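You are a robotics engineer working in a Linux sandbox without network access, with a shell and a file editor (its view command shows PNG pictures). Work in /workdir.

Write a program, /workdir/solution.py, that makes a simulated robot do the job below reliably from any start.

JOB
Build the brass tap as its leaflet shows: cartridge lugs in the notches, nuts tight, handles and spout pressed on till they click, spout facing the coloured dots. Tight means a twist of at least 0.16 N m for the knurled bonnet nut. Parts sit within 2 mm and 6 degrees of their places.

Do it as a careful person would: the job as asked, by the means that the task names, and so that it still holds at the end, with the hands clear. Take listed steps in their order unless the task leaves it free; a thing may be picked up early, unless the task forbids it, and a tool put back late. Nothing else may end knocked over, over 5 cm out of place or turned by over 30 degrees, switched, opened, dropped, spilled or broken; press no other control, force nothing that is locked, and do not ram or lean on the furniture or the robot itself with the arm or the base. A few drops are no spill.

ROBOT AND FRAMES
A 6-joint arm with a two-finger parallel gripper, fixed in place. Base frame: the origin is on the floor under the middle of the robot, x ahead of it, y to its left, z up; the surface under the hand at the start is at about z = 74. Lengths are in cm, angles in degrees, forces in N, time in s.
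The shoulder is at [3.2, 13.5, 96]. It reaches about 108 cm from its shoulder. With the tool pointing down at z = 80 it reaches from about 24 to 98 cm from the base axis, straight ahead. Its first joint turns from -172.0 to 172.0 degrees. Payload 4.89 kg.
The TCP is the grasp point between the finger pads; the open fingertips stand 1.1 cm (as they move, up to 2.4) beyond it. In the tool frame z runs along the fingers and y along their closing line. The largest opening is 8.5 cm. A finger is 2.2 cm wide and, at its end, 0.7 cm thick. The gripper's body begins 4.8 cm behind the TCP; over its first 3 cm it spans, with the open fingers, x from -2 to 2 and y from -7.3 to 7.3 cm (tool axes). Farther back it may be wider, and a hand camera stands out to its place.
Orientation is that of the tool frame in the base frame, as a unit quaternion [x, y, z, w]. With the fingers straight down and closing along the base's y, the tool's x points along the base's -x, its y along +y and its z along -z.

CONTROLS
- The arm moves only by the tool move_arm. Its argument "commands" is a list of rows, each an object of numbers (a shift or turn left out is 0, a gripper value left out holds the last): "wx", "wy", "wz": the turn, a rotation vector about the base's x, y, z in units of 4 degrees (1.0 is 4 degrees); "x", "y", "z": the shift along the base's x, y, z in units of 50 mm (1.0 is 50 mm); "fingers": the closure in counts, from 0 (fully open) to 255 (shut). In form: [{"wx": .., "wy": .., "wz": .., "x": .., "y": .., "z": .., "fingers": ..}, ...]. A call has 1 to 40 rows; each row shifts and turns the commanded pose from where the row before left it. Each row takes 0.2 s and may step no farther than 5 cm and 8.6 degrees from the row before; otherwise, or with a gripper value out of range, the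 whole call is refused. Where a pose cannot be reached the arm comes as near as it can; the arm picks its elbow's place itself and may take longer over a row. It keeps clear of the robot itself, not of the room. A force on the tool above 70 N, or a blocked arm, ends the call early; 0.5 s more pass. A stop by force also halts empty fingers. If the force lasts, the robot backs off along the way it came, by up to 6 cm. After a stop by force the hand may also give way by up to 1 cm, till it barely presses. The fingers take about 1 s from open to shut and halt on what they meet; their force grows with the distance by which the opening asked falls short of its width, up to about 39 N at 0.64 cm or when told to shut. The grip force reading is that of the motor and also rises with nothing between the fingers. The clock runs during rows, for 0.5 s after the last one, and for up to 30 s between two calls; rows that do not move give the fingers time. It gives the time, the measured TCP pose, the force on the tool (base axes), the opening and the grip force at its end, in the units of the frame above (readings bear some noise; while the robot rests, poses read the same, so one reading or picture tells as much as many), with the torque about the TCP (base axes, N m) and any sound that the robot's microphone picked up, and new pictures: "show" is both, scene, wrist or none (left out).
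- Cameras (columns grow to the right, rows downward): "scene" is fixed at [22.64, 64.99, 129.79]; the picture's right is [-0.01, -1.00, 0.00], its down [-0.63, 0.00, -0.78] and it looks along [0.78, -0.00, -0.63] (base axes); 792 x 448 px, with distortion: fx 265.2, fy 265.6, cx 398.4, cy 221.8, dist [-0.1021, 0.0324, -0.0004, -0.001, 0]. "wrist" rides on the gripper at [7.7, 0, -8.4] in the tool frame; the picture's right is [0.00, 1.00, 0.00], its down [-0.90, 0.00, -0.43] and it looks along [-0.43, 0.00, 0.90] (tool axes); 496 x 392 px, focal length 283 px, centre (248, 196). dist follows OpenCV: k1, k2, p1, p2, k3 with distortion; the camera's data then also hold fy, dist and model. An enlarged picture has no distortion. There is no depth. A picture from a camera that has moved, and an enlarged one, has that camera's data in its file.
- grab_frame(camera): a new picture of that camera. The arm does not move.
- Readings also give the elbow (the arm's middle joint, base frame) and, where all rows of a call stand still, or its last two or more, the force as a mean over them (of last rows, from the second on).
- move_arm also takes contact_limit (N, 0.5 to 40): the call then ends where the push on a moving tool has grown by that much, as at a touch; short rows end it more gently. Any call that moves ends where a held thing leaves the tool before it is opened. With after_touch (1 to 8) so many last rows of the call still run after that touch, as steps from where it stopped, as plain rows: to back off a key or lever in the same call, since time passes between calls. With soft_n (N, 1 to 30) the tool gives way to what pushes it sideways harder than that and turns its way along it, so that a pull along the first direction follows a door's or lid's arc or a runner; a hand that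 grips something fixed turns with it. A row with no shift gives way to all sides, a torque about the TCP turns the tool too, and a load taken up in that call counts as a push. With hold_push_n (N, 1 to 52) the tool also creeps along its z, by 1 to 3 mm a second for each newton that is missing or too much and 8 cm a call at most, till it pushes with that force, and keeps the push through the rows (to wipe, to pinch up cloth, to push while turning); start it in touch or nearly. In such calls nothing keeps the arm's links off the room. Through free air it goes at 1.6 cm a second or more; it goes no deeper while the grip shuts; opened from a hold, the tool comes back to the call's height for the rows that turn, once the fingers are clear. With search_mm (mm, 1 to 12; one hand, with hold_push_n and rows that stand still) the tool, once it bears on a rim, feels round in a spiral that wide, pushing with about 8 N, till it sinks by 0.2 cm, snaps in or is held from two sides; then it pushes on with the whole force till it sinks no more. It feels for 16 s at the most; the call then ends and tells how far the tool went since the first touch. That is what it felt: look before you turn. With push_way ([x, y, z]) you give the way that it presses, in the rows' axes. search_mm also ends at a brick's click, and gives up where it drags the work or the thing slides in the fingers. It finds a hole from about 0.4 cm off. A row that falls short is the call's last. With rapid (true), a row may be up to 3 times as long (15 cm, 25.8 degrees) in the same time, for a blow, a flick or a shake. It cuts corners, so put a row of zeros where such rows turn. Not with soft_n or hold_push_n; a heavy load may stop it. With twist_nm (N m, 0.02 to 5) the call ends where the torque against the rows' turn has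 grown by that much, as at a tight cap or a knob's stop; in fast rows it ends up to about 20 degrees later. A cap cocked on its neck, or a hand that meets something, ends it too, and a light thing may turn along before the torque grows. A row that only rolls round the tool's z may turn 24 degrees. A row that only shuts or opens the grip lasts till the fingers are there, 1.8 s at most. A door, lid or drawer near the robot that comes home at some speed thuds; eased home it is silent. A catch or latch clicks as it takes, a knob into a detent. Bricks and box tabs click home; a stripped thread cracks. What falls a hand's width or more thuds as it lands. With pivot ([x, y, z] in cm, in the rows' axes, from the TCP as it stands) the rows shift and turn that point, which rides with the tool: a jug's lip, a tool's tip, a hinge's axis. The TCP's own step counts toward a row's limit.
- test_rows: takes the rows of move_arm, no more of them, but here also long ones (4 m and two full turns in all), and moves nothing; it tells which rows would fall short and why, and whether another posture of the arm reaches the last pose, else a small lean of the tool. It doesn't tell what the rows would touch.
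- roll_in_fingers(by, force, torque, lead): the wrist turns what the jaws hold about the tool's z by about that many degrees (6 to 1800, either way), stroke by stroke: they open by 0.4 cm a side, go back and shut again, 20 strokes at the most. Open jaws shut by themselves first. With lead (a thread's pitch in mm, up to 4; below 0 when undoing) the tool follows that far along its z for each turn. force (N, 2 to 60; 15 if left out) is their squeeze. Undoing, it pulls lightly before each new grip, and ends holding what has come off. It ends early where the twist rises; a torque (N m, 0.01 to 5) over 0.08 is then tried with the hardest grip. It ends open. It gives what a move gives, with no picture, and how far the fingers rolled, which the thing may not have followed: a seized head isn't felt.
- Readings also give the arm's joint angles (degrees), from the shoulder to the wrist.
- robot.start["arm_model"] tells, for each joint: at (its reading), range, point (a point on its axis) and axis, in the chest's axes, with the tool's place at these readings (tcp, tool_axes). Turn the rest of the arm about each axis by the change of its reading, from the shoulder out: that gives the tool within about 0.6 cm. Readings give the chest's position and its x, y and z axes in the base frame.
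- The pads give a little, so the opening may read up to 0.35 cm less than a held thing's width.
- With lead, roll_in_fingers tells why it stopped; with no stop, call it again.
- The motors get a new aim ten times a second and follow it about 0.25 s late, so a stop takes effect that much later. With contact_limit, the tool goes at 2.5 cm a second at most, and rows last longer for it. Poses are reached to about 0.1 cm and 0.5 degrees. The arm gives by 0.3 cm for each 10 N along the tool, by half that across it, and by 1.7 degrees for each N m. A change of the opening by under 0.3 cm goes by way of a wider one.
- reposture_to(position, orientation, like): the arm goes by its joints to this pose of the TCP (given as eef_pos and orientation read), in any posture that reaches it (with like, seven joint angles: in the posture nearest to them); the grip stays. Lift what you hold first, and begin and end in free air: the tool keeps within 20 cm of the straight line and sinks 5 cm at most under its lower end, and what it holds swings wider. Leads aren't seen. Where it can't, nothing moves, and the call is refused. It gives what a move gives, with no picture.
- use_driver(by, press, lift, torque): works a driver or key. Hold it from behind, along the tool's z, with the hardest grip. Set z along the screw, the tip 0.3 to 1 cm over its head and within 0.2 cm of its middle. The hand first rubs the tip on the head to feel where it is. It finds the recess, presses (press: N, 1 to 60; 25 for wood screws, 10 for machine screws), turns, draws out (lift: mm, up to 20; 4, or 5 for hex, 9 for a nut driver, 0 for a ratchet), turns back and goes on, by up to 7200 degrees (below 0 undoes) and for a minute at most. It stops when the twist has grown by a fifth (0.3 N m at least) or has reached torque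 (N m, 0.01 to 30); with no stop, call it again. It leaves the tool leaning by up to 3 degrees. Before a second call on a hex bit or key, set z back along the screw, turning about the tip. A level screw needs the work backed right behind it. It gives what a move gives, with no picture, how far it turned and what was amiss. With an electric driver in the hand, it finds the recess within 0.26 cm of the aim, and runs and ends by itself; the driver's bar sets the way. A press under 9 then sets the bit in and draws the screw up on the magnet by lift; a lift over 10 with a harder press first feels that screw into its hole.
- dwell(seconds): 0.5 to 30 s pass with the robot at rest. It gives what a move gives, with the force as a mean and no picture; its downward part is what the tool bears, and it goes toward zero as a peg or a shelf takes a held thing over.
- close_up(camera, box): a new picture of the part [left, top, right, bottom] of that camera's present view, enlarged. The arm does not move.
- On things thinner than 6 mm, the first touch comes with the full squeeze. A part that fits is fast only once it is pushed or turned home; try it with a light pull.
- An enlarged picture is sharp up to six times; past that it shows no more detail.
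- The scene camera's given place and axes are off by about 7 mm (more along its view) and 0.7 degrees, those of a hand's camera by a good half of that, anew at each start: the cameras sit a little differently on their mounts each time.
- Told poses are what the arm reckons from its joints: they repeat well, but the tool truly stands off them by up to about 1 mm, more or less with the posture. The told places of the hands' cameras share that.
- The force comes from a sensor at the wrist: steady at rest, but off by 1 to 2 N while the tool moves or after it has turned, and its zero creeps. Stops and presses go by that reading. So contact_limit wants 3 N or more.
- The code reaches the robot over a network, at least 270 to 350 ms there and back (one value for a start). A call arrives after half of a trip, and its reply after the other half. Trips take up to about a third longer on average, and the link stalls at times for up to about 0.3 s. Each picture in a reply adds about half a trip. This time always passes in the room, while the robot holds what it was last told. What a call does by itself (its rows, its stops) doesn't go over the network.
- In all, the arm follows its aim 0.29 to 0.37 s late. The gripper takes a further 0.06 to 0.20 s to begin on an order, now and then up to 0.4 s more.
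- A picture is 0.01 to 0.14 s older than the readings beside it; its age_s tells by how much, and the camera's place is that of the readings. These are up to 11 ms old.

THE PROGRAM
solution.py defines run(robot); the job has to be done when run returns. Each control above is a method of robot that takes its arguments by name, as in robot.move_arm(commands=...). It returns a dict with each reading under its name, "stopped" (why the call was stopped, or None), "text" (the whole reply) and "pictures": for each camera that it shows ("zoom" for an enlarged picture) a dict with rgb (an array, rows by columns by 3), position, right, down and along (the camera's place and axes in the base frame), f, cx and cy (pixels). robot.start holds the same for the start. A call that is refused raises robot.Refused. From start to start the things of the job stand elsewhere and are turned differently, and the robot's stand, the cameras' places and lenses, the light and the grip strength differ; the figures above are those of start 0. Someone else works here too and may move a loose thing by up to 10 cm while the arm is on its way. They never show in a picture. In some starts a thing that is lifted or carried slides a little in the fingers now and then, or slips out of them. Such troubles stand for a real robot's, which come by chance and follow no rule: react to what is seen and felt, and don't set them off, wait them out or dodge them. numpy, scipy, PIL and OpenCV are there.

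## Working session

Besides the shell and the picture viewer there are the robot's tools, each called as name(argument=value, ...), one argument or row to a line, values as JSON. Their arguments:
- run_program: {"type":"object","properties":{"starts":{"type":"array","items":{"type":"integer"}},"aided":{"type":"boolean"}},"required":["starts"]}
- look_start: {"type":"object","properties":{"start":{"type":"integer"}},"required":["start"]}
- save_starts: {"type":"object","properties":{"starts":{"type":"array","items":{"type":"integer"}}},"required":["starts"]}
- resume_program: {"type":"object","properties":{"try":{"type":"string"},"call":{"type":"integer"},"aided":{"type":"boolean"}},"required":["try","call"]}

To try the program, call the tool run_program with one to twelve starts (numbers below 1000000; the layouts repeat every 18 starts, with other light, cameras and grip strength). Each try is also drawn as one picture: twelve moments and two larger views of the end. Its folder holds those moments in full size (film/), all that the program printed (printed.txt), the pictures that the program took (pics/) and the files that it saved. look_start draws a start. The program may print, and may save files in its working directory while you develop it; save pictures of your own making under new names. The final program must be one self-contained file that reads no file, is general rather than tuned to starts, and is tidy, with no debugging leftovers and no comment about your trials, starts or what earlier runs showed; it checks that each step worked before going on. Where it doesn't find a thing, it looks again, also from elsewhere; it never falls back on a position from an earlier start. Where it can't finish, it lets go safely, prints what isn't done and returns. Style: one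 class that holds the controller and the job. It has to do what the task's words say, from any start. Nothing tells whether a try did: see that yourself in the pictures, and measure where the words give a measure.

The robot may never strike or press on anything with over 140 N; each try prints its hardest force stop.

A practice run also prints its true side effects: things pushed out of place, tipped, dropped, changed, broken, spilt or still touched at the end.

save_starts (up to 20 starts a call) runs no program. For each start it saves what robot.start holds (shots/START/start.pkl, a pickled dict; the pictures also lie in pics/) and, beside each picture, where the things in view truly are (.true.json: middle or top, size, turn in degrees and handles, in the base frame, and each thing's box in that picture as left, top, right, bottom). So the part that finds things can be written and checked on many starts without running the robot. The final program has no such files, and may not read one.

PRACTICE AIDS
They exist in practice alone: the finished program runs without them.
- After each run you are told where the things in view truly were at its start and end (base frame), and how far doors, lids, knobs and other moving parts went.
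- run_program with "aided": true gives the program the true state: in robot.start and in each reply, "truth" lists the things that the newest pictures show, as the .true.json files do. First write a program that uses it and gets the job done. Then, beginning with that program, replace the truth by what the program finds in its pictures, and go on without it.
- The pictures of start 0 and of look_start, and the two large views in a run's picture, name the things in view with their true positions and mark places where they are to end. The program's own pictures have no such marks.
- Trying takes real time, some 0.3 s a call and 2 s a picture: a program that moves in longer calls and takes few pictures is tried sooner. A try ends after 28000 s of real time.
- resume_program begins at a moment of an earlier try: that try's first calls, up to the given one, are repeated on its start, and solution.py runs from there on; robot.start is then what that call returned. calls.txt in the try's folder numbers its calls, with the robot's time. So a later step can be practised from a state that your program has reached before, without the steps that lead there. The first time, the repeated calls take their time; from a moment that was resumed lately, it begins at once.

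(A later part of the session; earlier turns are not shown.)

View /workdir/tmp/sc0.png

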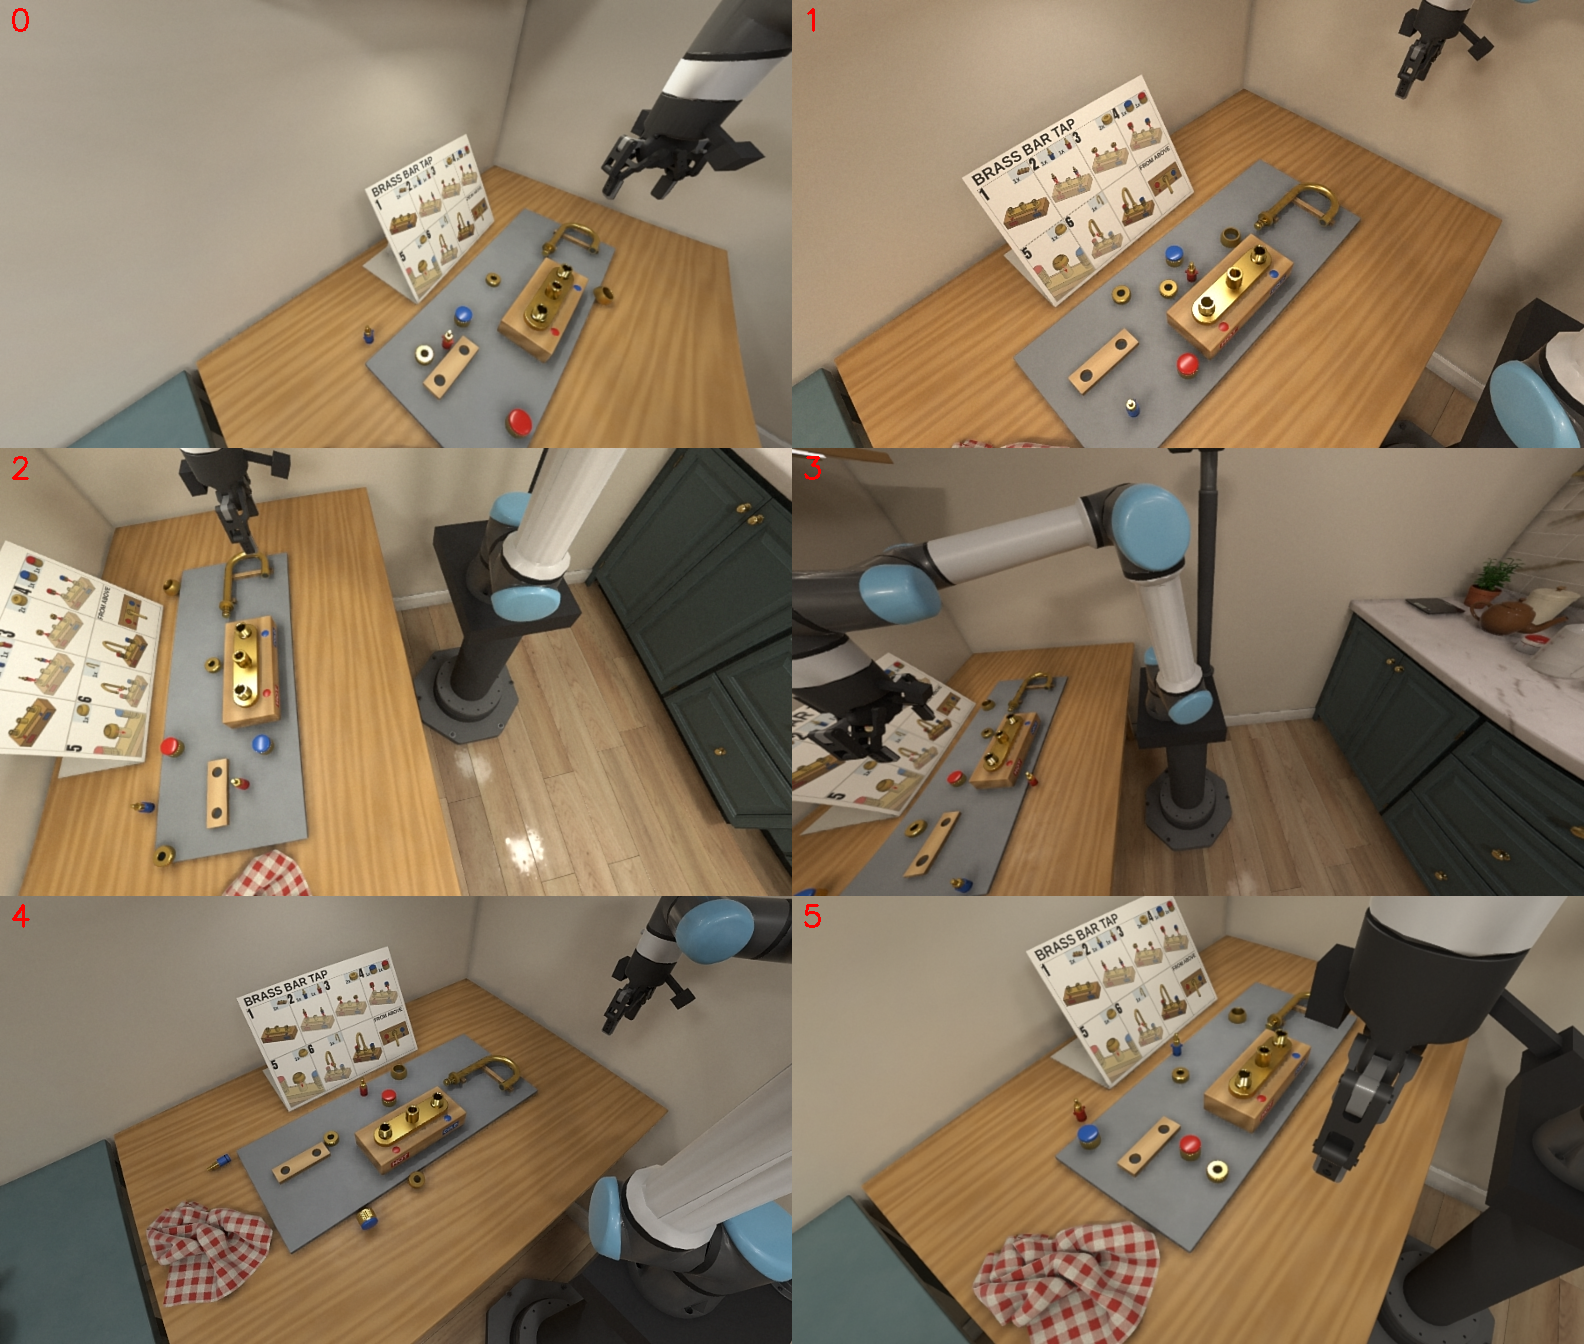

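View /workdir/tmp/sc1.png

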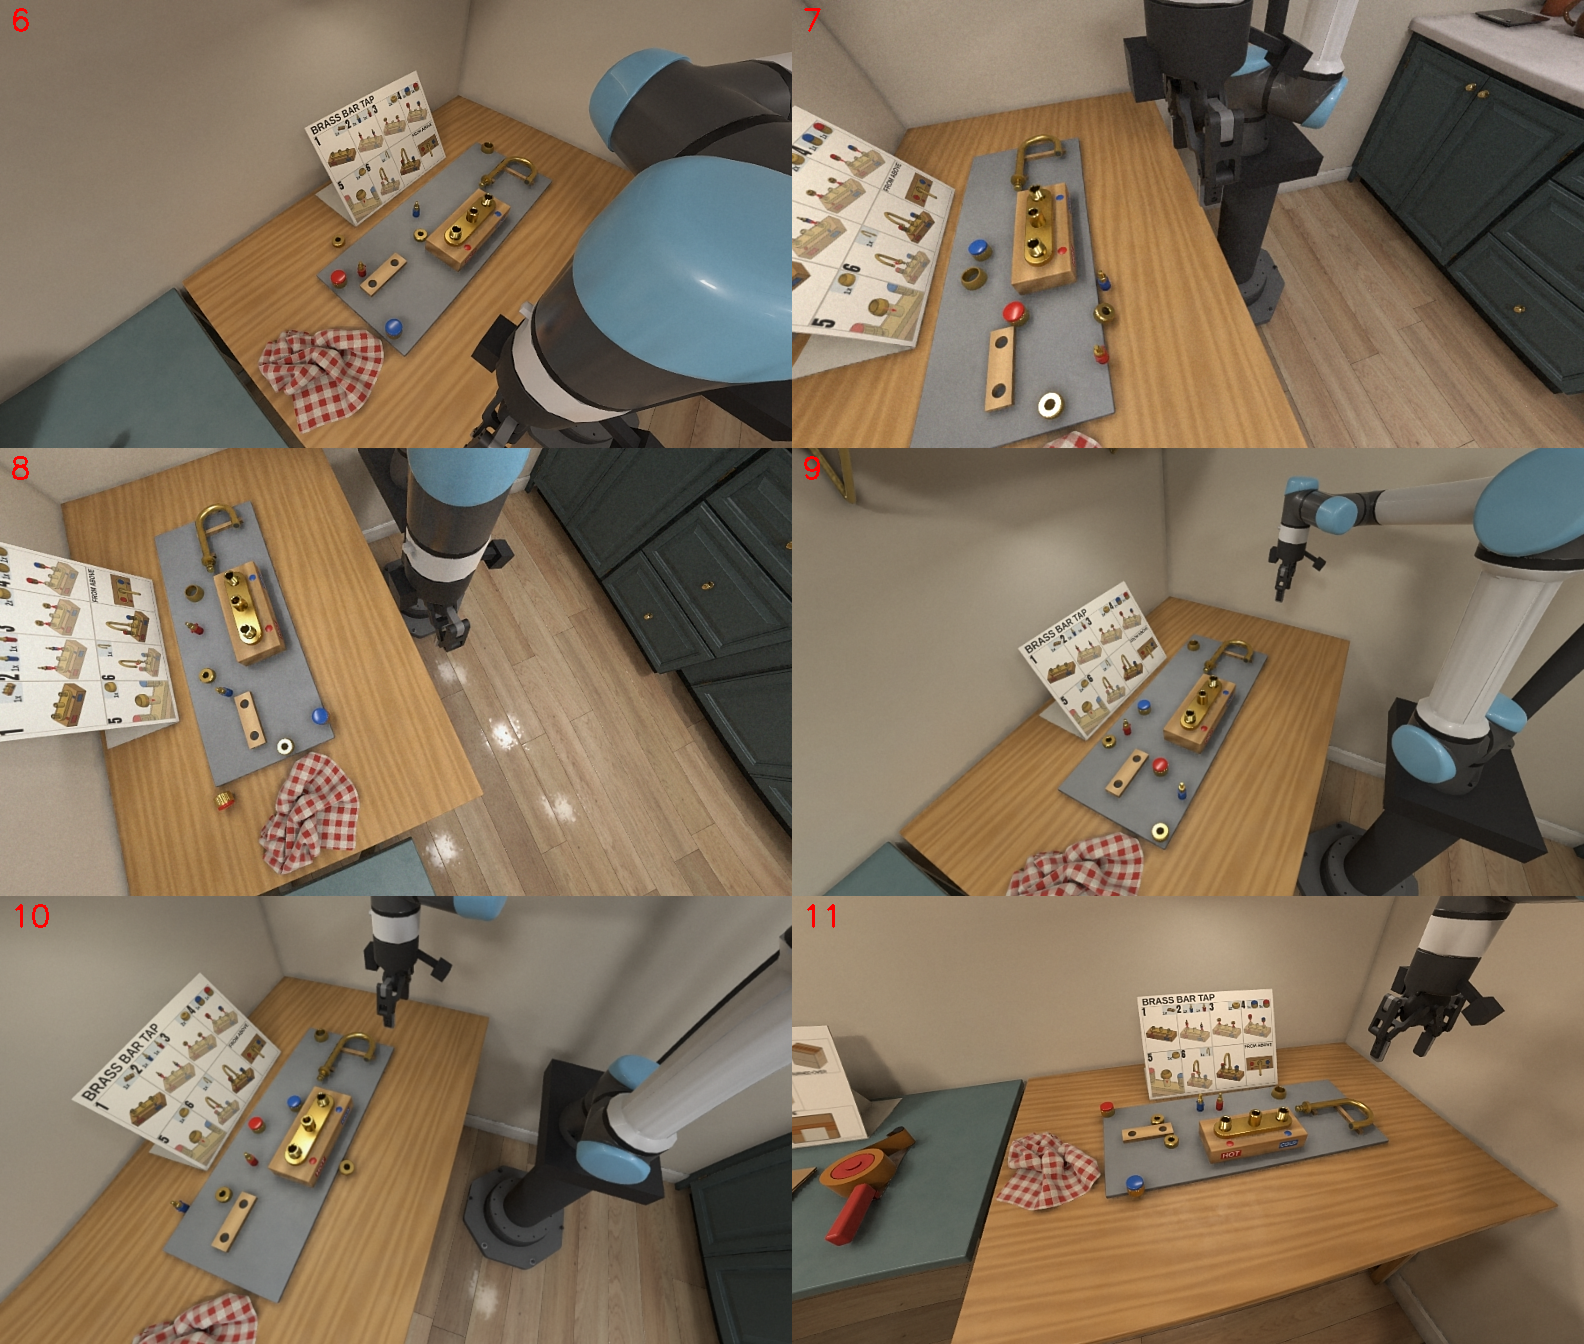

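View /workdir/tmp/sc2.png

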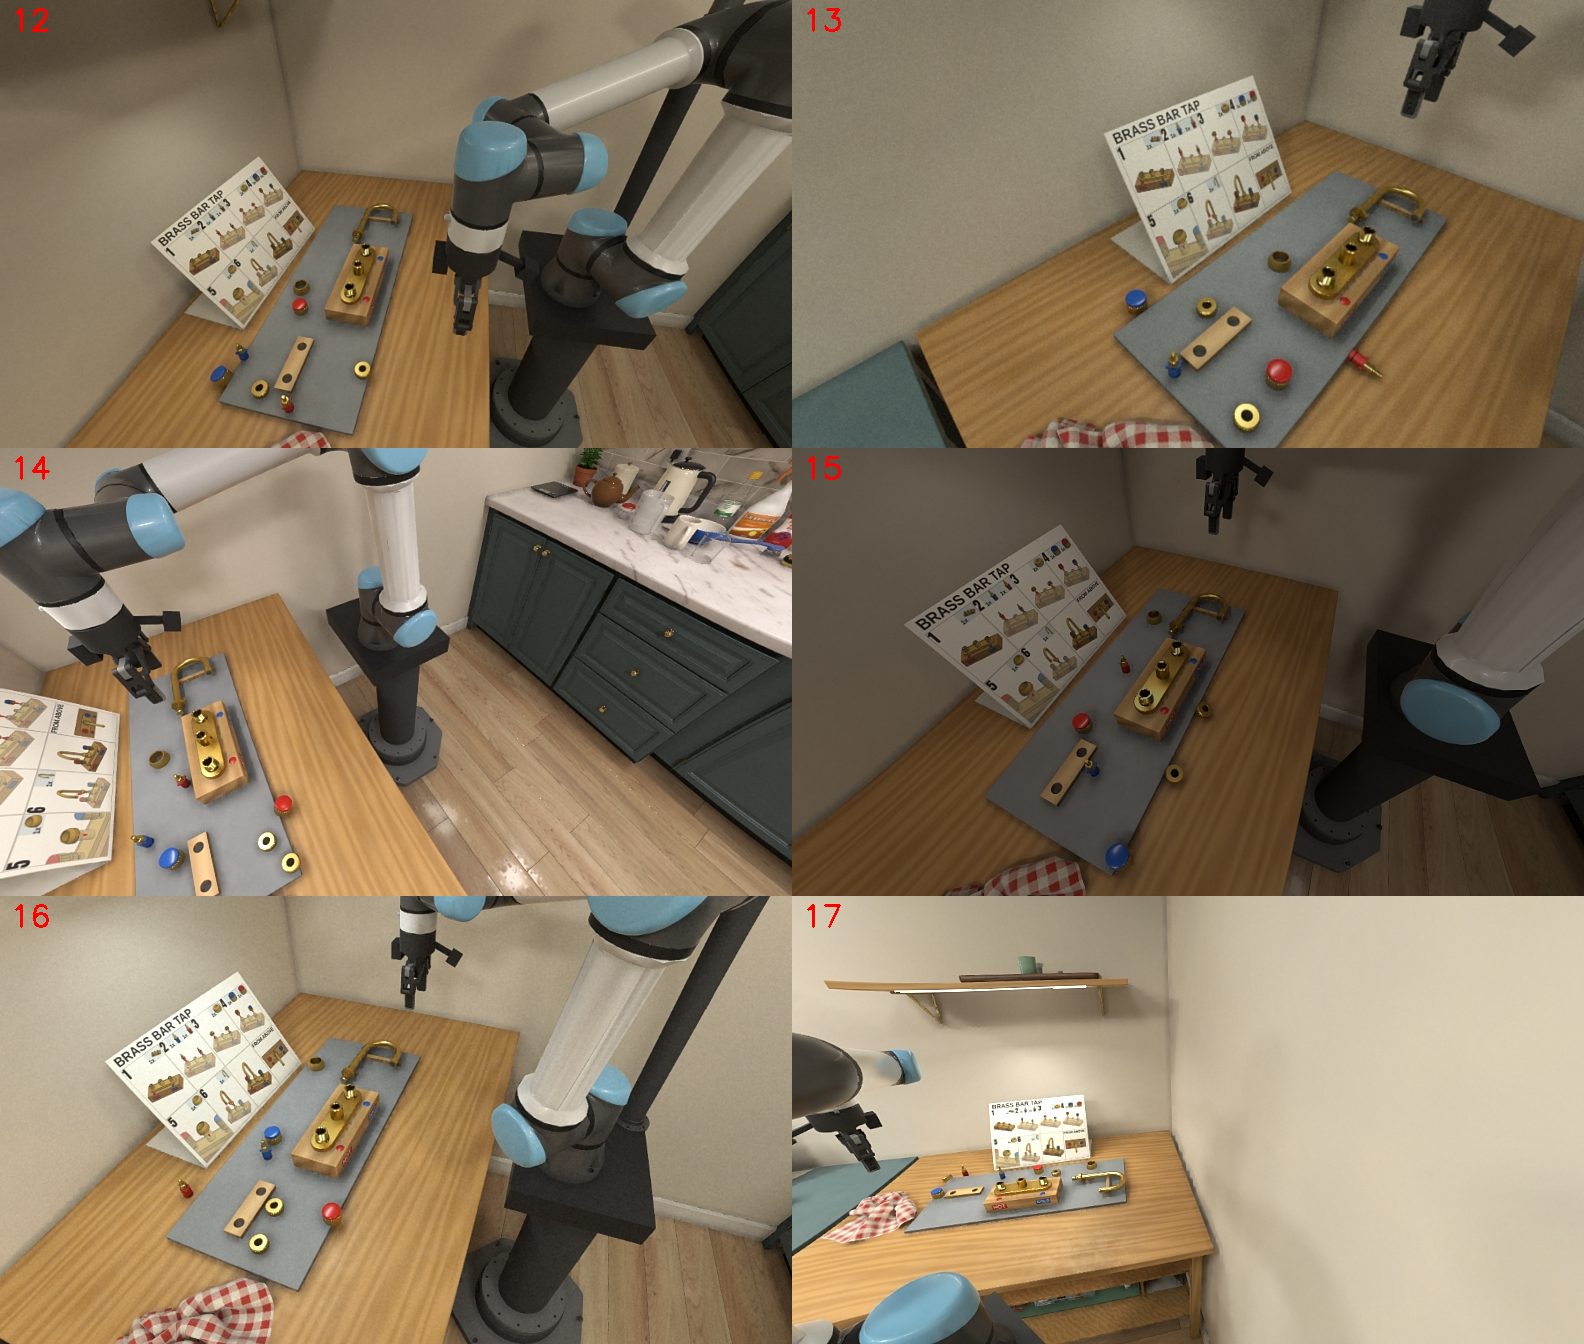

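```bash
cd /workdir; cat > tmp/lib0.py <<'E'
import numpy as np, cv2, pickle, time
from scipy.spatial.transform import Rotation as Ro
def Rz(a): return Ro.from_euler('z',a,degrees=True).as_matrix()
def Ry(a): return Ro.from_euler('y',a,degrees=True).as_matrix()
def Rx(a): return Ro.from_euler('x',a,degrees=True).as_matrix()
DOWN=np.diag([-1.,1,-1])
CAMP=np.array([7.7,0,-8.4]); CAMA=np.array([-0.43,0,0.903])
class B:
    def __init__(s,robot):
        s.r=robot; s.take(robot.start); s.n=0
    def take(s,r):
        s.last=r; s.p=np.array(r['eef_pos'],float); s.R=Ro.from_quat(r['orientation']).as_matrix(); return r
    def rows(s,p,R,step=4.5,ang=8.0):
        d=np.array(p,float)-s.p; w=Ro.from_matrix(R@s.R.T).as_rotvec(degrees=True)
        n=int(max(1,np.ceil(np.linalg.norm(d)/step),np.ceil(np.linalg.norm(w)/ang)))
        return [dict(x=d[0]/n/5,y=d[1]/n/5,z=d[2]/n/5,wx=w[0]/n/4,wy=w[1]/n/4,wz=w[2]/n/4) for i in range(n)]
    def go(s,p,R=None,fingers=None,step=4.5,ang=8.0,**k):
        R=s.R if R is None else R
        rows=s.rows(p,R,step,ang)
        if fingers is not None: rows[0]['fingers']=fingers
        while rows:
            r=s.take(s.r.move_arm(commands=rows[:40],**k)); rows=rows[40:]
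            if r['stopped']: break
        return r
    def look(s,target,dist,R):
        p=np.array(target)-R@(CAMP+CAMA*dist)
        return s.go(p,R)
    def zoom(s,box,name,cam='wrist'):
        r=s.r.close_up(camera=cam,box=[int(b) for b in box]); z=r['pictures']['zoom']
        cv2.imwrite(name+'.png',z['rgb'][...,::-1]); return z
    def snap(s,name,cam='wrist'):
        r=s.r.grab_frame(camera=cam); z=r['pictures'][cam]
        cv2.imwrite(name+'.png',z['rgb'][...,::-1]); return z
E
cat tmp/lib0.py > solution.py; cat >> solution.py <<'E'
def run(robot):
    b=B(robot)
    print(robot.start.get('truth'))
    t0=time.time()
    r=b.go([60,13,110],DOWN); print(r['text'],time.time()-t0)
    R=Ry(-80)@DOWN
    r=b.look([88,13,88],38,R); print(r['text'])
    t0=time.time()
    z=b.snap('leaf'); print(time.time()-t0,{k:v for k,v in z.items() if k!='rgb'})
    for i,box in enumerate([[80,80,250,210],[240,80,410,210],[80,180,250,310],[240,180,410,310]]):
        t0=time.time()
        z=b.zoom(box,f'leaf{i}'); print(time.time()-t0,z['rgb'].shape,{k:v for k,v in z.items() if k!='rgb'})
E
```

```text
(no output)
```

run_program(
  starts=[13],
  aided=true,
)

```text
start 13: the program ran to its end; ended at 8 s after 7 calls; force stops 0; side effects: none; picture: runs/003_start13/film.png
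truly, at the start (base frame, cm): red valve cartridge middle [45.1, 24.0, 75.0], turned -92.0 degrees; blue valve cartridge middle [65.4, 45.9, 78.0], turned 66.0 degrees; spout collar middle [67.9, 15.6, 76.2], turned 145.0 degrees; knurled bonnet nut middle [70.2, 33.9, 76.0], turned -12.0 degrees; red tap handle middle [53.7, 35.8, 76.7], turned -10.0 degrees; knurled bonnet nut middle [53.1, 43.8, 76.0], turned -38.0 degrees; blue tap handle middle [80.1, 41.6, 75.5], turned 164.0 degrees; brass spout middle [58.7, -15.5, 77.3], turned 98.0 degrees; tap body middle [56.9, 11.5, 79.7], turned -90.0 degrees; grey parts board middle [62.9, 11.5, 75.2], turned -90.0 degrees; tap leaflet middle [89.9, 13.0, 87.3], turned -88.0 degrees
truly, at the end (base frame, cm): red valve cartridge middle [45.1, 24.0, 75.0], turned -92.0 degrees; blue valve cartridge middle [65.4, 45.9, 78.0], turned 66.0 degrees; spout collar middle [67.9, 15.6, 76.2], turned 145.0 degrees; knurled bonnet nut middle [70.2, 33.9, 76.0], turned -12.0 degrees; red tap handle middle [53.7, 35.8, 76.7], turned -10.0 degrees; knurled bonnet nut middle [53.1, 43.8, 76.0], turned -38.0 degrees; blue tap handle middle [80.1, 41.6, 75.5], turned 164.0 degrees; brass spout middle [58.7, -15.5, 77.3], turned 98.0 degrees; tap body middle [56.9, 11.5, 79.7], turned -90.0 degrees; grey parts board middle [62.9, 11.5, 75.2], turned -90.0 degrees; tap leaflet middle [89.9, 13.0, 87.3], turned -88.0 degrees
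6.4]}, {'name': 'tap leaflet', 'centre': [89.9, 13.0, 87.3], 'size': [42.0, 19.3, 26.5], 'yaw': -88.0, 'tilt': 0, 'foot_top_z': [74.0, 100.5]}]
time_s: 1.6
eef_pos: [59.97, 13.03, 110.01]
orientation: [0.001, 1.0, -0.001, 0.001]
ft_force: [-0.7, -0.5, -1.1]
torque: [0.07, -0.09, -0.01]
width: 8.51
grasp_force: 0.0
joint angles: [-0.3, 6.6, 0.0, 89.3, 96.0, 90.1, -0.2]
elbow: [10.9, 0.7, 138.21]
joints allow a turn about the tool's z of: [170.0, -170.0]
chest position: [-0.0, 0.01, 96.0]
chest axes: [[1.0, 0.0001, 0.0], [-0.0001, 1.0, 0.0], [0.0, 0.0, 1.0]] 1.3241982460021973
time_s: 5.5
eef_pos: [61.01, 13.02, 86.52]
orientation: [0.0, 0.782, 0.002, 0.624]
ft_force: [-0.3, 1.1, -1.1]
torque: [0.05, 0.01, -0.12]
width: 8.51
grasp_force: 0.0
joint angles: [-0.9, 54.1, 0.0, 133.9, 265.2, 88.9, 0.0]
elbow: [40.4, 0.2, 120.88]
joints allow a turn about the tool's z of: [170.0, -170.0]
the forearm leant on something, up to 175 N
chest position: [-0.0, 0.01, 96.0]
chest axes: [[1.0, 0.0, 0.0], [0.0, 1.0, 0.0], [0.0, 0.0, 1.0]]
hardest press of base, trunk or arm so far: 100 N
stops so far: 1
stopped in row 10: the arm was blocked (forearm on something outside); the commanded pose is now the measured one
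1.460838794708252 {'position': array([51.02, 13.09, 80.88]), 'right': array([-0.0029,  1.    ,  0.0033]), 'down': array([-0.2192, -0.0039,  0.9756]), 'along': array([0.9756, 0.0022, 0.2193]), 'f': 283.1, 'cx': 248.0, 'cy': 196.0, 'age_s': 0.027}
0.967693567276001 (392, 496, 3) {'position': array([51.03, 13.09, 80.89]), 'right': array([-0.0029,  1.    ,  0.0033]), 'down': array([-0.2197, -0.0039,  0.9755]), 'along': array([0.9755, 0.0022, 0.2197]), 'f': 826.0, 'cx': 490.2, 'cy': 344.8, 'age_s': 0.029}
0.8893222808837891 (392, 496, 3) {'position': array([51.02, 13.09, 80.88]), 'right': array([-0.0029,  1.    ,  0.0034]), 'down': array([-0.2195, -0.0039,  0.9756]), 'along': array([0.9756, 0.0022, 0.2196]), 'f': 826.0, 'cx': 23.3, 'cy': 344.8, 'age_s': 0.03}
0.9909858703613281 (392, 496, 3) {'position': array([51.03, 13.09, 80.89]), 'right': array([-0.0029,  1.    ,  0.0034]), 'down': array([-0.2196, -0.0039,  0.9756]), 'along': array([0.9756, 0.0022, 0.2196]), 'f': 826.0, 'cx': 490.2, 'cy': 53.0, 'age_s': 0.021}
0.9430882930755615 (392, 496, 3) {'position': array([51.03, 13.09, 80.89]), 'right': array([-0.0029,  1.    ,  0.0033]), 'down': array([-0.2196, -0.0039,  0.9756]), 'along': array([0.9756, 0.0022, 0.2196]), 'f': 826.0, 'cx': 23.3, 'cy': 53.0, 'age_s': 0.033}
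```

```bash
cd /workdir; ls -R runs/003_start13; cat runs/003_start13/calls.txt; cat tmp/lib0.py > solution.py; cat >> solution.py <<'E'
def run(robot):
    b=B(robot)
    r=b.go([60,13,110],DOWN)
    R=Ry(-35)@DOWN
    r=b.look([86,13,88],36,R); print(r['text'])
    z=b.snap('leaf')
    for i,box in enumerate([[70,80,260,220],[240,80,430,220],[70,180,260,320],[240,180,430,320]]):
        z=b.zoom(box,f'leaf{i}')
E
```

```text
runs/003_start13:
calls.txt
film
film.png
leaf.png
leaf0.png
leaf1.png
leaf2.png
leaf3.png
pics
printed.txt
solution.py

runs/003_start13/film:
00_0s.png
01_0s.png
02_0s.png
03_5s.png
04_5s.png
05_5s.png
06_5s.png
07_5s.png
08_5s.png
09_8s.png
10_8s.png
11_8s.png

runs/003_start13/pics:
000_scene.json
000_scene.png
000_wrist.json
000_wrist.png
004_wrist.json
004_wrist.png
005_zoom.json
005_zoom.png
006_zoom.json
006_zoom.png
007_zoom.json
007_zoom.png
008_zoom.json
008_zoom.png
1 1.6 s move_arm
2 5.5 s move_arm
3 5.8 s grab_frame
4 6.3 s close_up
5 6.7 s close_up
6 7.2 s close_up
7 7.7 s close_up
```

run_program(
  starts=[13],
)

```text
start 13: the program ran to its end; ended at 6 s after 7 calls; force stops 0; side effects: none; picture: runs/004_start13/film.png
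truly, at the start (base frame, cm): red valve cartridge middle [45.1, 24.0, 75.0], turned -92.0 degrees; blue valve cartridge middle [65.4, 45.9, 78.0], turned 66.0 degrees; spout collar middle [67.9, 15.6, 76.2], turned 145.0 degrees; knurled bonnet nut middle [70.2, 33.9, 76.0], turned -12.0 degrees; red tap handle middle [53.7, 35.8, 76.7], turned -10.0 degrees; knurled bonnet nut middle [53.1, 43.8, 76.0], turned -38.0 degrees; blue tap handle middle [80.1, 41.6, 75.5], turned 164.0 degrees; brass spout middle [58.7, -15.5, 77.3], turned 98.0 degrees; tap body middle [56.9, 11.5, 79.7], turned -90.0 degrees; grey parts board middle [62.9, 11.5, 75.2], turned -90.0 degrees; tap leaflet middle [89.9, 13.0, 87.3], turned -88.0 degrees
truly, at the end (base frame, cm): red valve cartridge middle [45.1, 24.0, 75.0], turned -92.0 degrees; blue valve cartridge middle [65.4, 45.9, 78.0], turned 66.0 degrees; spout collar middle [67.9, 15.6, 76.2], turned 145.0 degrees; knurled bonnet nut middle [70.2, 33.9, 76.0], turned -12.0 degrees; red tap handle middle [53.7, 35.8, 76.7], turned -10.0 degrees; knurled bonnet nut middle [53.1, 43.8, 76.0], turned -38.0 degrees; blue tap handle middle [80.1, 41.6, 75.5], turned 164.0 degrees; brass spout middle [58.7, -15.5, 77.3], turned 98.0 degrees; tap body middle [56.9, 11.5, 79.7], turned -90.0 degrees; grey parts board middle [62.9, 11.5, 75.2], turned -90.0 degrees; tap leaflet middle [89.9, 13.0, 87.3], turned -88.0 degrees
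time_s: 3.4
eef_pos: [65.79, 12.91, 103.34]
orientation: [0.0, 0.953, 0.002, 0.302]
ft_force: [-0.3, -0.1, -1.2]
torque: [0.06, -0.07, 0.03]
width: 8.51
grasp_force: 0.0
joint angles: [-0.7, 5.9, 0.0, 116.3, 157.2, 89.4, -0.6]
elbow: [10.4, 0.6, 138.28]
joints allow a turn about the tool's z of: [170.0, -170.0]
chest position: [-0.0, 0.01, 96.0]
chest axes: [[1.0, 0.0, -0.0001], [0.0, 1.0, 0.0], [0.0001, 0.0, 1.0]]
```

```bash
cd /workdir; cat > tmp/mont.py <<'E'
import sys,cv2,numpy as np
out=sys.argv[1]; cols=int(sys.argv[2]); sc=float(sys.argv[3]); fs=sys.argv[4:]
ims=[cv2.imread(f) for f in fs]
ims=[cv2.resize(i,None,fx=sc,fy=sc,interpolation=cv2.INTER_CUBIC if sc>1 else cv2.INTER_AREA) for i in ims]
H=max(i.shape[0] for i in ims); W=max(i.shape[1] for i in ims)
rows=(len(ims)+cols-1)//cols
M=np.zeros((rows*H,cols*W,3),np.uint8)
for k,(i,f) in enumerate(zip(ims,fs)):
    cv2.putText(i,f.split('/')[-1][:-4],(3,14),0,0.5,(0,255,0),1)
    M[k//cols*H:k//cols*H+i.shape[0],k%cols*W:k%cols*W+i.shape[1]]=i
cv2.imwrite(out,M)
E
python3 tmp/mont.py tmp/a.png 2 1.6 runs/004_start13/leaf[0-3].png
```

```text
(no output)
```

View /workdir/tmp/a.png

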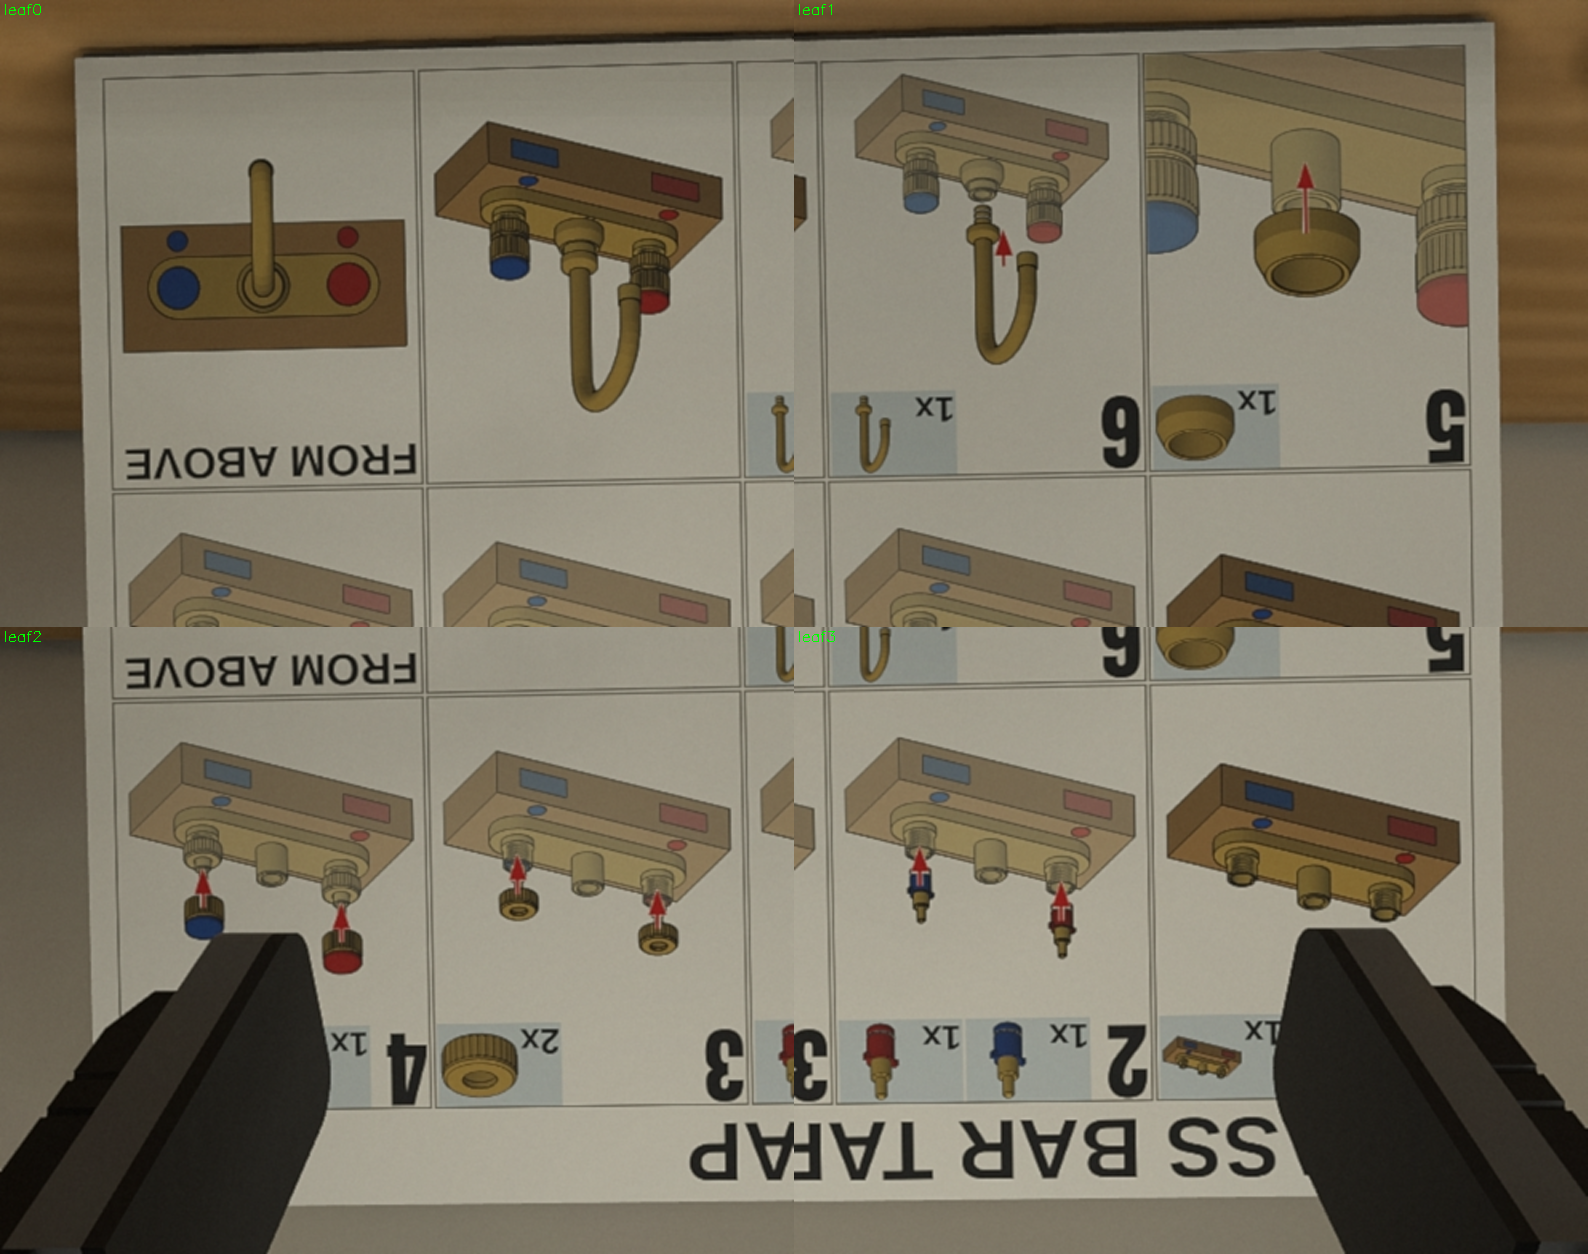

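```bash
cd /workdir; cat tmp/lib0.py > solution.py; cat >> solution.py <<'E'
def run(robot):
    b=B(robot)
    def shot(name,t,half,R=DOWN,dist=20):
        b.go([b.p[0],b.p[1],max(b.p[2],98)])
        p=np.array(t)-R@(CAMP+CAMA*dist)
        b.go([p[0],p[1],b.p[2]],R)
        r=b.look(t,dist,R)
        if r['stopped']: print(name,r['text'])
        h=283*half/dist
        z=b.zoom([248-h*1.265,196-h,248+h*1.265,196+h],name)
    b.go([55,13,105],DOWN)
    V=Ry(25.5)@DOWN
    O=Ry(-30)@DOWN
    shot('a_sock_top',[58.4,19,84],2.4,V)
    shot('b_mid_top',[58.4,11.5,84],2.4,V)
    shot('c_body_top',[57,11.5,82],11,V,28)
    shot('d_sock_obl',[58.4,19,83],2.6,O,25)
    shot('e_mid_obl',[58.4,11.5,83],2.6,O,25)
    shot('f_cart_lying',[45.1,24,75],3.2,V)
    shot('g_cart_top',[65.4,45.9,78],2.4,V)
    shot('h_cart_obl',[65.4,45.9,78],3.2,O,27)
    shot('i_nut',[70.2,33.9,76],2.4)
    shot('j_handle',[53.7,35.8,76.7],2.6,O,27)
    shot('k_collar',[67.9,15.6,76.2],3,V)
    shot('l_spout',[58.7,-15.5,77.3],10,V,26)
    shot('m_spout_tip',[63.5,-7,77.3],3.5,V,20)
    shot('n_spout_obl',[58.7,-15.5,77.3],10,O,30)
    shot('o_rack',[63,38,76],7,DOWN,26)
E
```

```text
(no output)
```

run_program(
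  starts=[13],
)

```text
start 13: the program ran to its end; ended at 86 s after 61 calls; force stops 0; side effects: none; picture: runs/005_start13/film.png
truly, at the start (base frame, cm): red valve cartridge middle [45.1, 24.0, 75.0], turned -92.0 degrees; blue valve cartridge middle [65.4, 45.9, 78.0], turned 66.0 degrees; spout collar middle [67.9, 15.6, 76.2], turned 145.0 degrees; knurled bonnet nut middle [70.2, 33.9, 76.0], turned -12.0 degrees; red tap handle middle [53.7, 35.8, 76.7], turned -10.0 degrees; knurled bonnet nut middle [53.1, 43.8, 76.0], turned -38.0 degrees; blue tap handle middle [80.1, 41.6, 75.5], turned 164.0 degrees; brass spout middle [58.7, -15.5, 77.3], turned 98.0 degrees; tap body middle [56.9, 11.5, 79.7], turned -90.0 degrees; grey parts board middle [62.9, 11.5, 75.2], turned -90.0 degrees; tap leaflet middle [89.9, 13.0, 87.3], turned -88.0 degrees
truly, at the end (base frame, cm): red valve cartridge middle [45.1, 24.0, 75.0], turned -92.0 degrees; blue valve cartridge middle [65.4, 45.9, 78.0], turned 66.0 degrees; spout collar middle [67.9, 15.6, 76.2], turned 145.0 degrees; knurled bonnet nut middle [70.2, 33.9, 76.0], turned -12.0 degrees; red tap handle middle [53.7, 35.8, 76.7], turned -10.0 degrees; knurled bonnet nut middle [53.1, 43.8, 76.0], turned -38.0 degrees; blue tap handle middle [80.1, 41.6, 75.5], turned 164.0 degrees; brass spout middle [58.7, -15.5, 77.3], turned 98.0 degrees; red napkin middle [61.2, 63.0, 75.5], its own corners [[66.1, 66.8, 74.1], [71.5, 61.6, 74.1], [56.4, 53.1, 74.6], [53.0, 73.2, 74.1]], 35% lying open; tap body middle [56.9, 11.5, 79.7], turned -90.0 degrees; grey parts board middle [62.9, 11.5, 75.2], turned -90.0 degrees; tap leaflet middle [89.9, 13.0, 87.3], turned -88.0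 degrees
```

```bash
cd /workdir; python3 tmp/mont.py tmp/a.png 4 1 runs/005_start13/[a-o]_*.png
```

```text
(no output)
```

View /workdir/tmp/a.png

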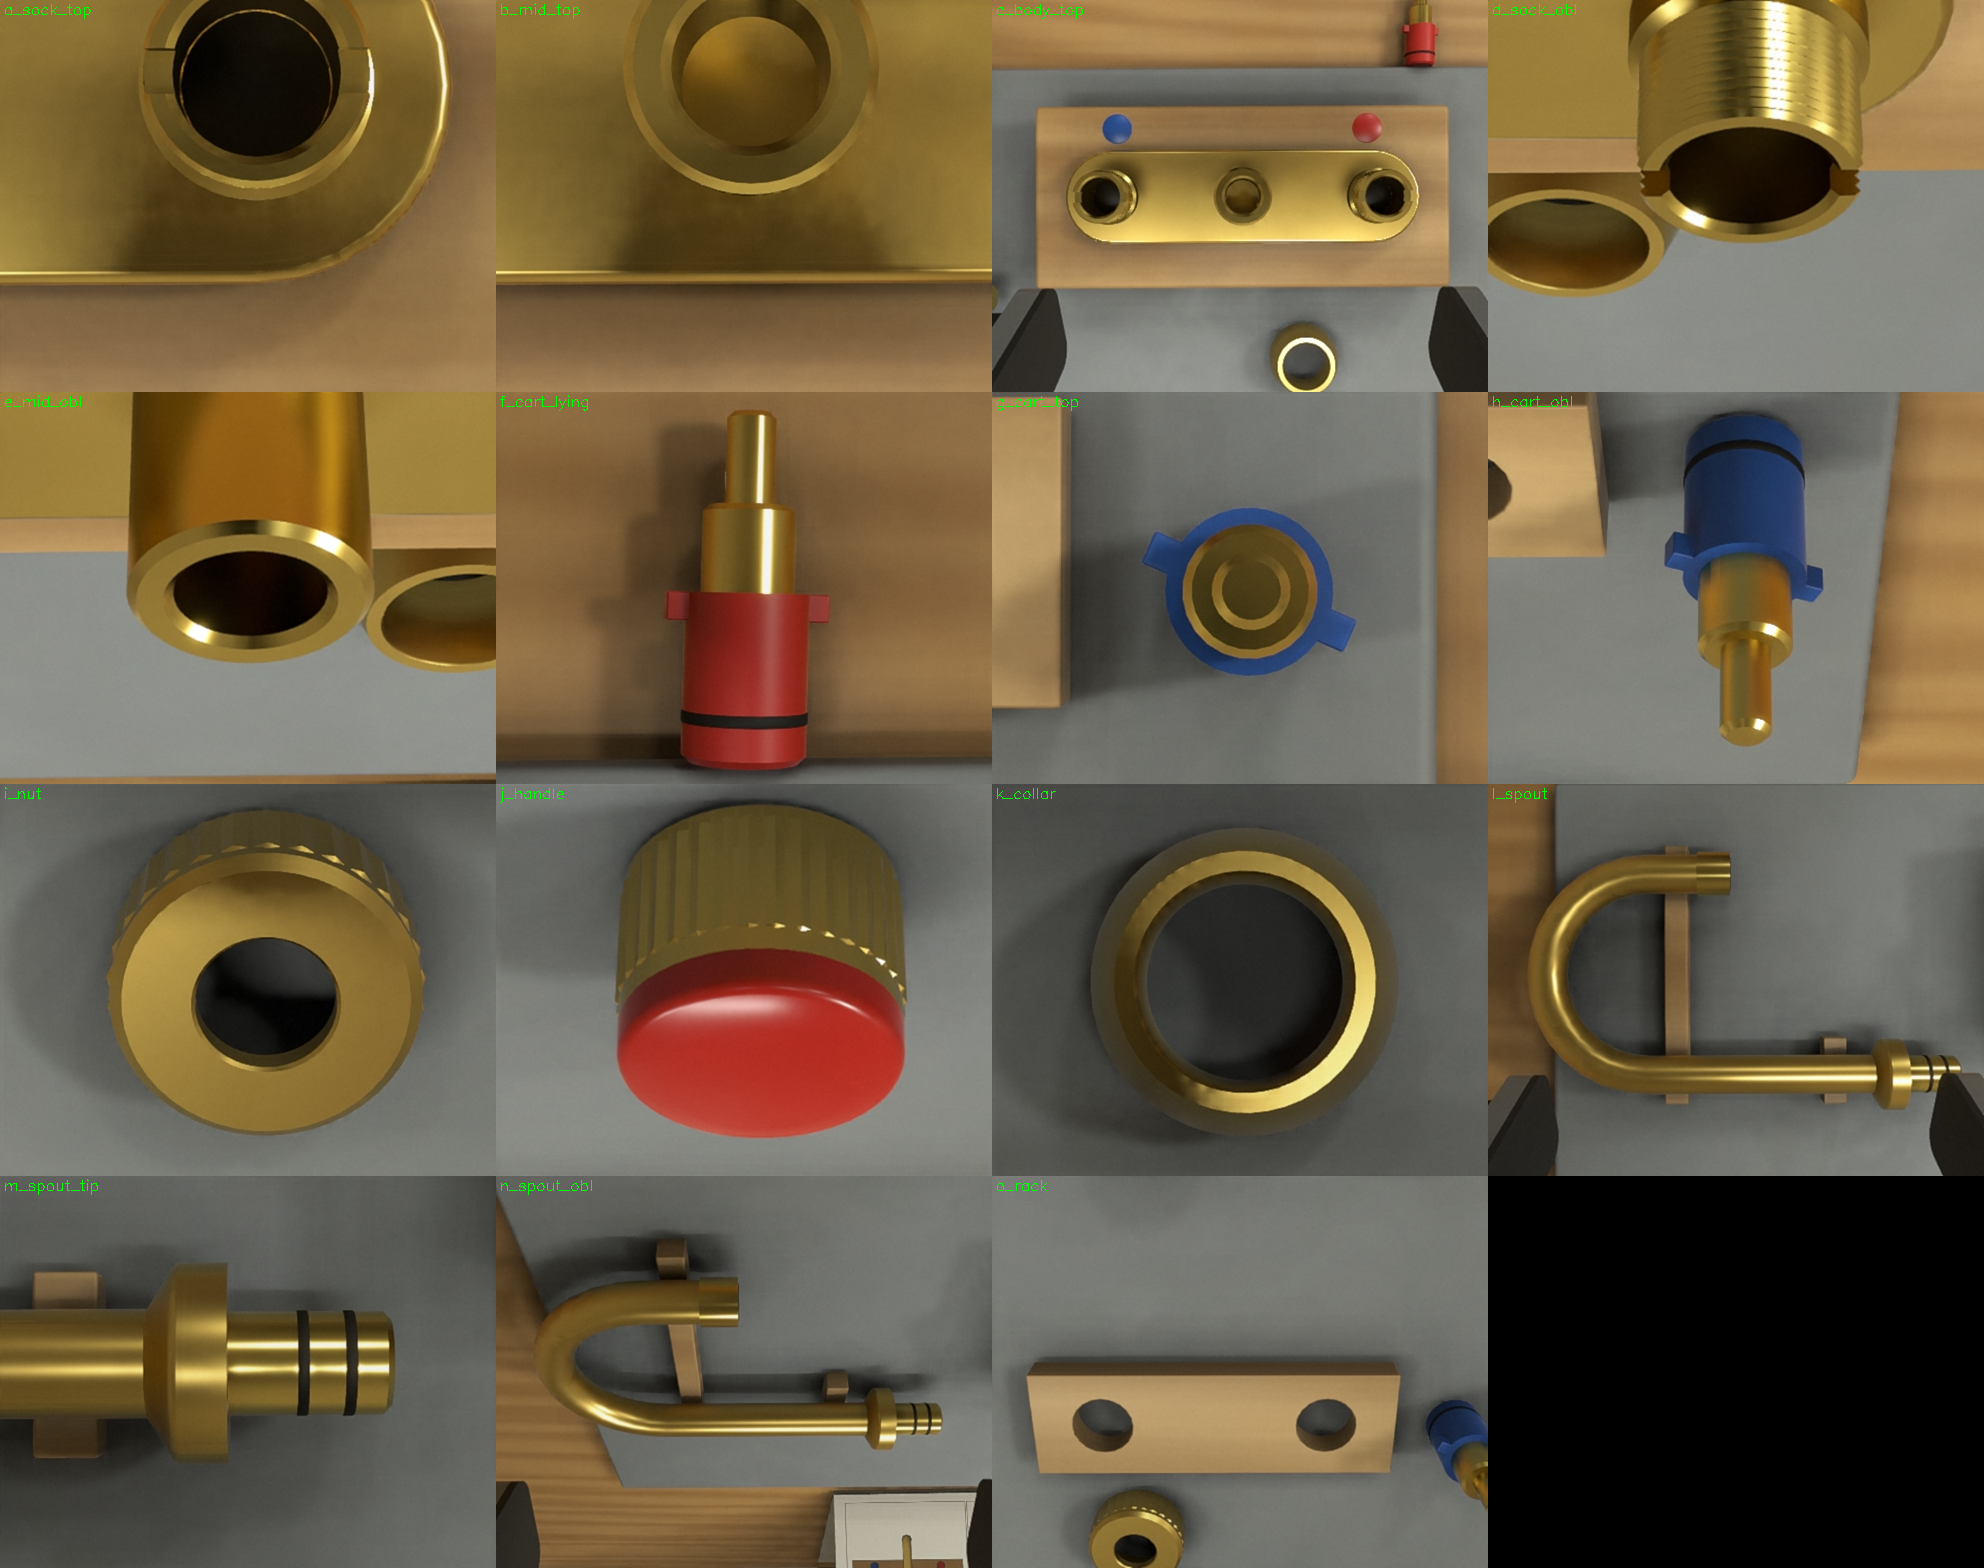

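```bash
cd /workdir
cat tmp/lib0.py > solution.py; cat >> solution.py <<'E'
def run(robot):
    b=B(robot)
    b.go([55,13,105],DOWN)
    def show(tag,r): print(tag,r['time_s'],r['eef_pos'],r['orientation'],r['ft_force'],r['torque'],r['width'],r['grasp_force'],r['stopped'])
    print([k for k in b.last])
    T=np.array([57,11.5,95])
    for i in range(4): show('servo',b.go(T,DOWN))
    for i in range(6): show('x+.02',b.take(robot.move_arm(commands=[dict(x=0.004)])))
    for i in range(6): show('x-.02',b.take(robot.move_arm(commands=[dict(x=-0.004)])))
    for i in range(3): show('dwell',b.take(robot.dwell(seconds=0.5)))
    pics=[]
    for yaw,tilt,dist in [(0,25.5,22),(0,0,22),(0,-15,26),(60,0,22),(120,0,22),(160,20,22),(90,25.5,24),(-60,0,22),(-90,25.5,24),(-120,0,22),(-160,20,22),(0,10,34)]:
        R=Rz(yaw)@Ry(tilt)@DOWN
        b.go([b.p[0],b.p[1],max(b.p[2],96)])
        t=np.array([56,11.5,81.])
        p=t-R@(CAMP+CAMA*dist); p[2]=max(p[2],92)
        b.go([p[0],p[1],b.p[2]],R); r=b.go(p,R); show('view',r)
        for name,P in [('red',[53.2,19.1,79.6]),('blue',[53.2,3.9,79.6]),('hot',[57.4,19.1,84.3]),('mid',[57.4,11.5,84.3]),('cold',[57.4,3.9,84.3])]:
            q=(np.array(P)-(b.p+b.R@CAMP))@b.R
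            X=np.array([q[1],q@[-0.903,0,-0.43],q@CAMA]); u,v=248+283*X[0]/X[2],196+283*X[1]/X[2]
            h=max(33,283*2.4/X[2])
            box=[u-h*1.265,v-h,u+h*1.265,v+h]
            if box[0]<0 or box[1]<0 or box[2]>496 or box[3]>392: continue
            rr=robot.close_up(camera='wrist',box=[int(x) for x in box])
            pics.append((name,yaw,tilt,b.last['eef_pos'],b.last['orientation'],b.last['joint angles'],rr['pictures']['zoom']))
    print([k for k in rr], rr['text'])
    pickle.dump(pics,open('cal.pkl','wb'))
    b.go([b.p[0],b.p[1],100]); b.go([58,28,100],DOWN)
    for yaw in (45,135):
        b.go([62,40,100],Rz(yaw)@DOWN); b.snap(f'grip{yaw}','scene')
    b.go([57,29,90],DOWN)
    for f in (0,60,120,150,180,210,255):
        b.go([57,29,78.6],DOWN,fingers=f)
        r=b.take(robot.move_arm(commands=[dict(fingers=f)]))
        show(f'f{f}',r)
        r=b.go([57,29,75.8],DOWN,step=0.1,contact_limit=4); show('  touch',r)
        if f==0: print(r['text'])
        b.go([57,29,78.6],DOWN)
E
```

```text
(no output)
```

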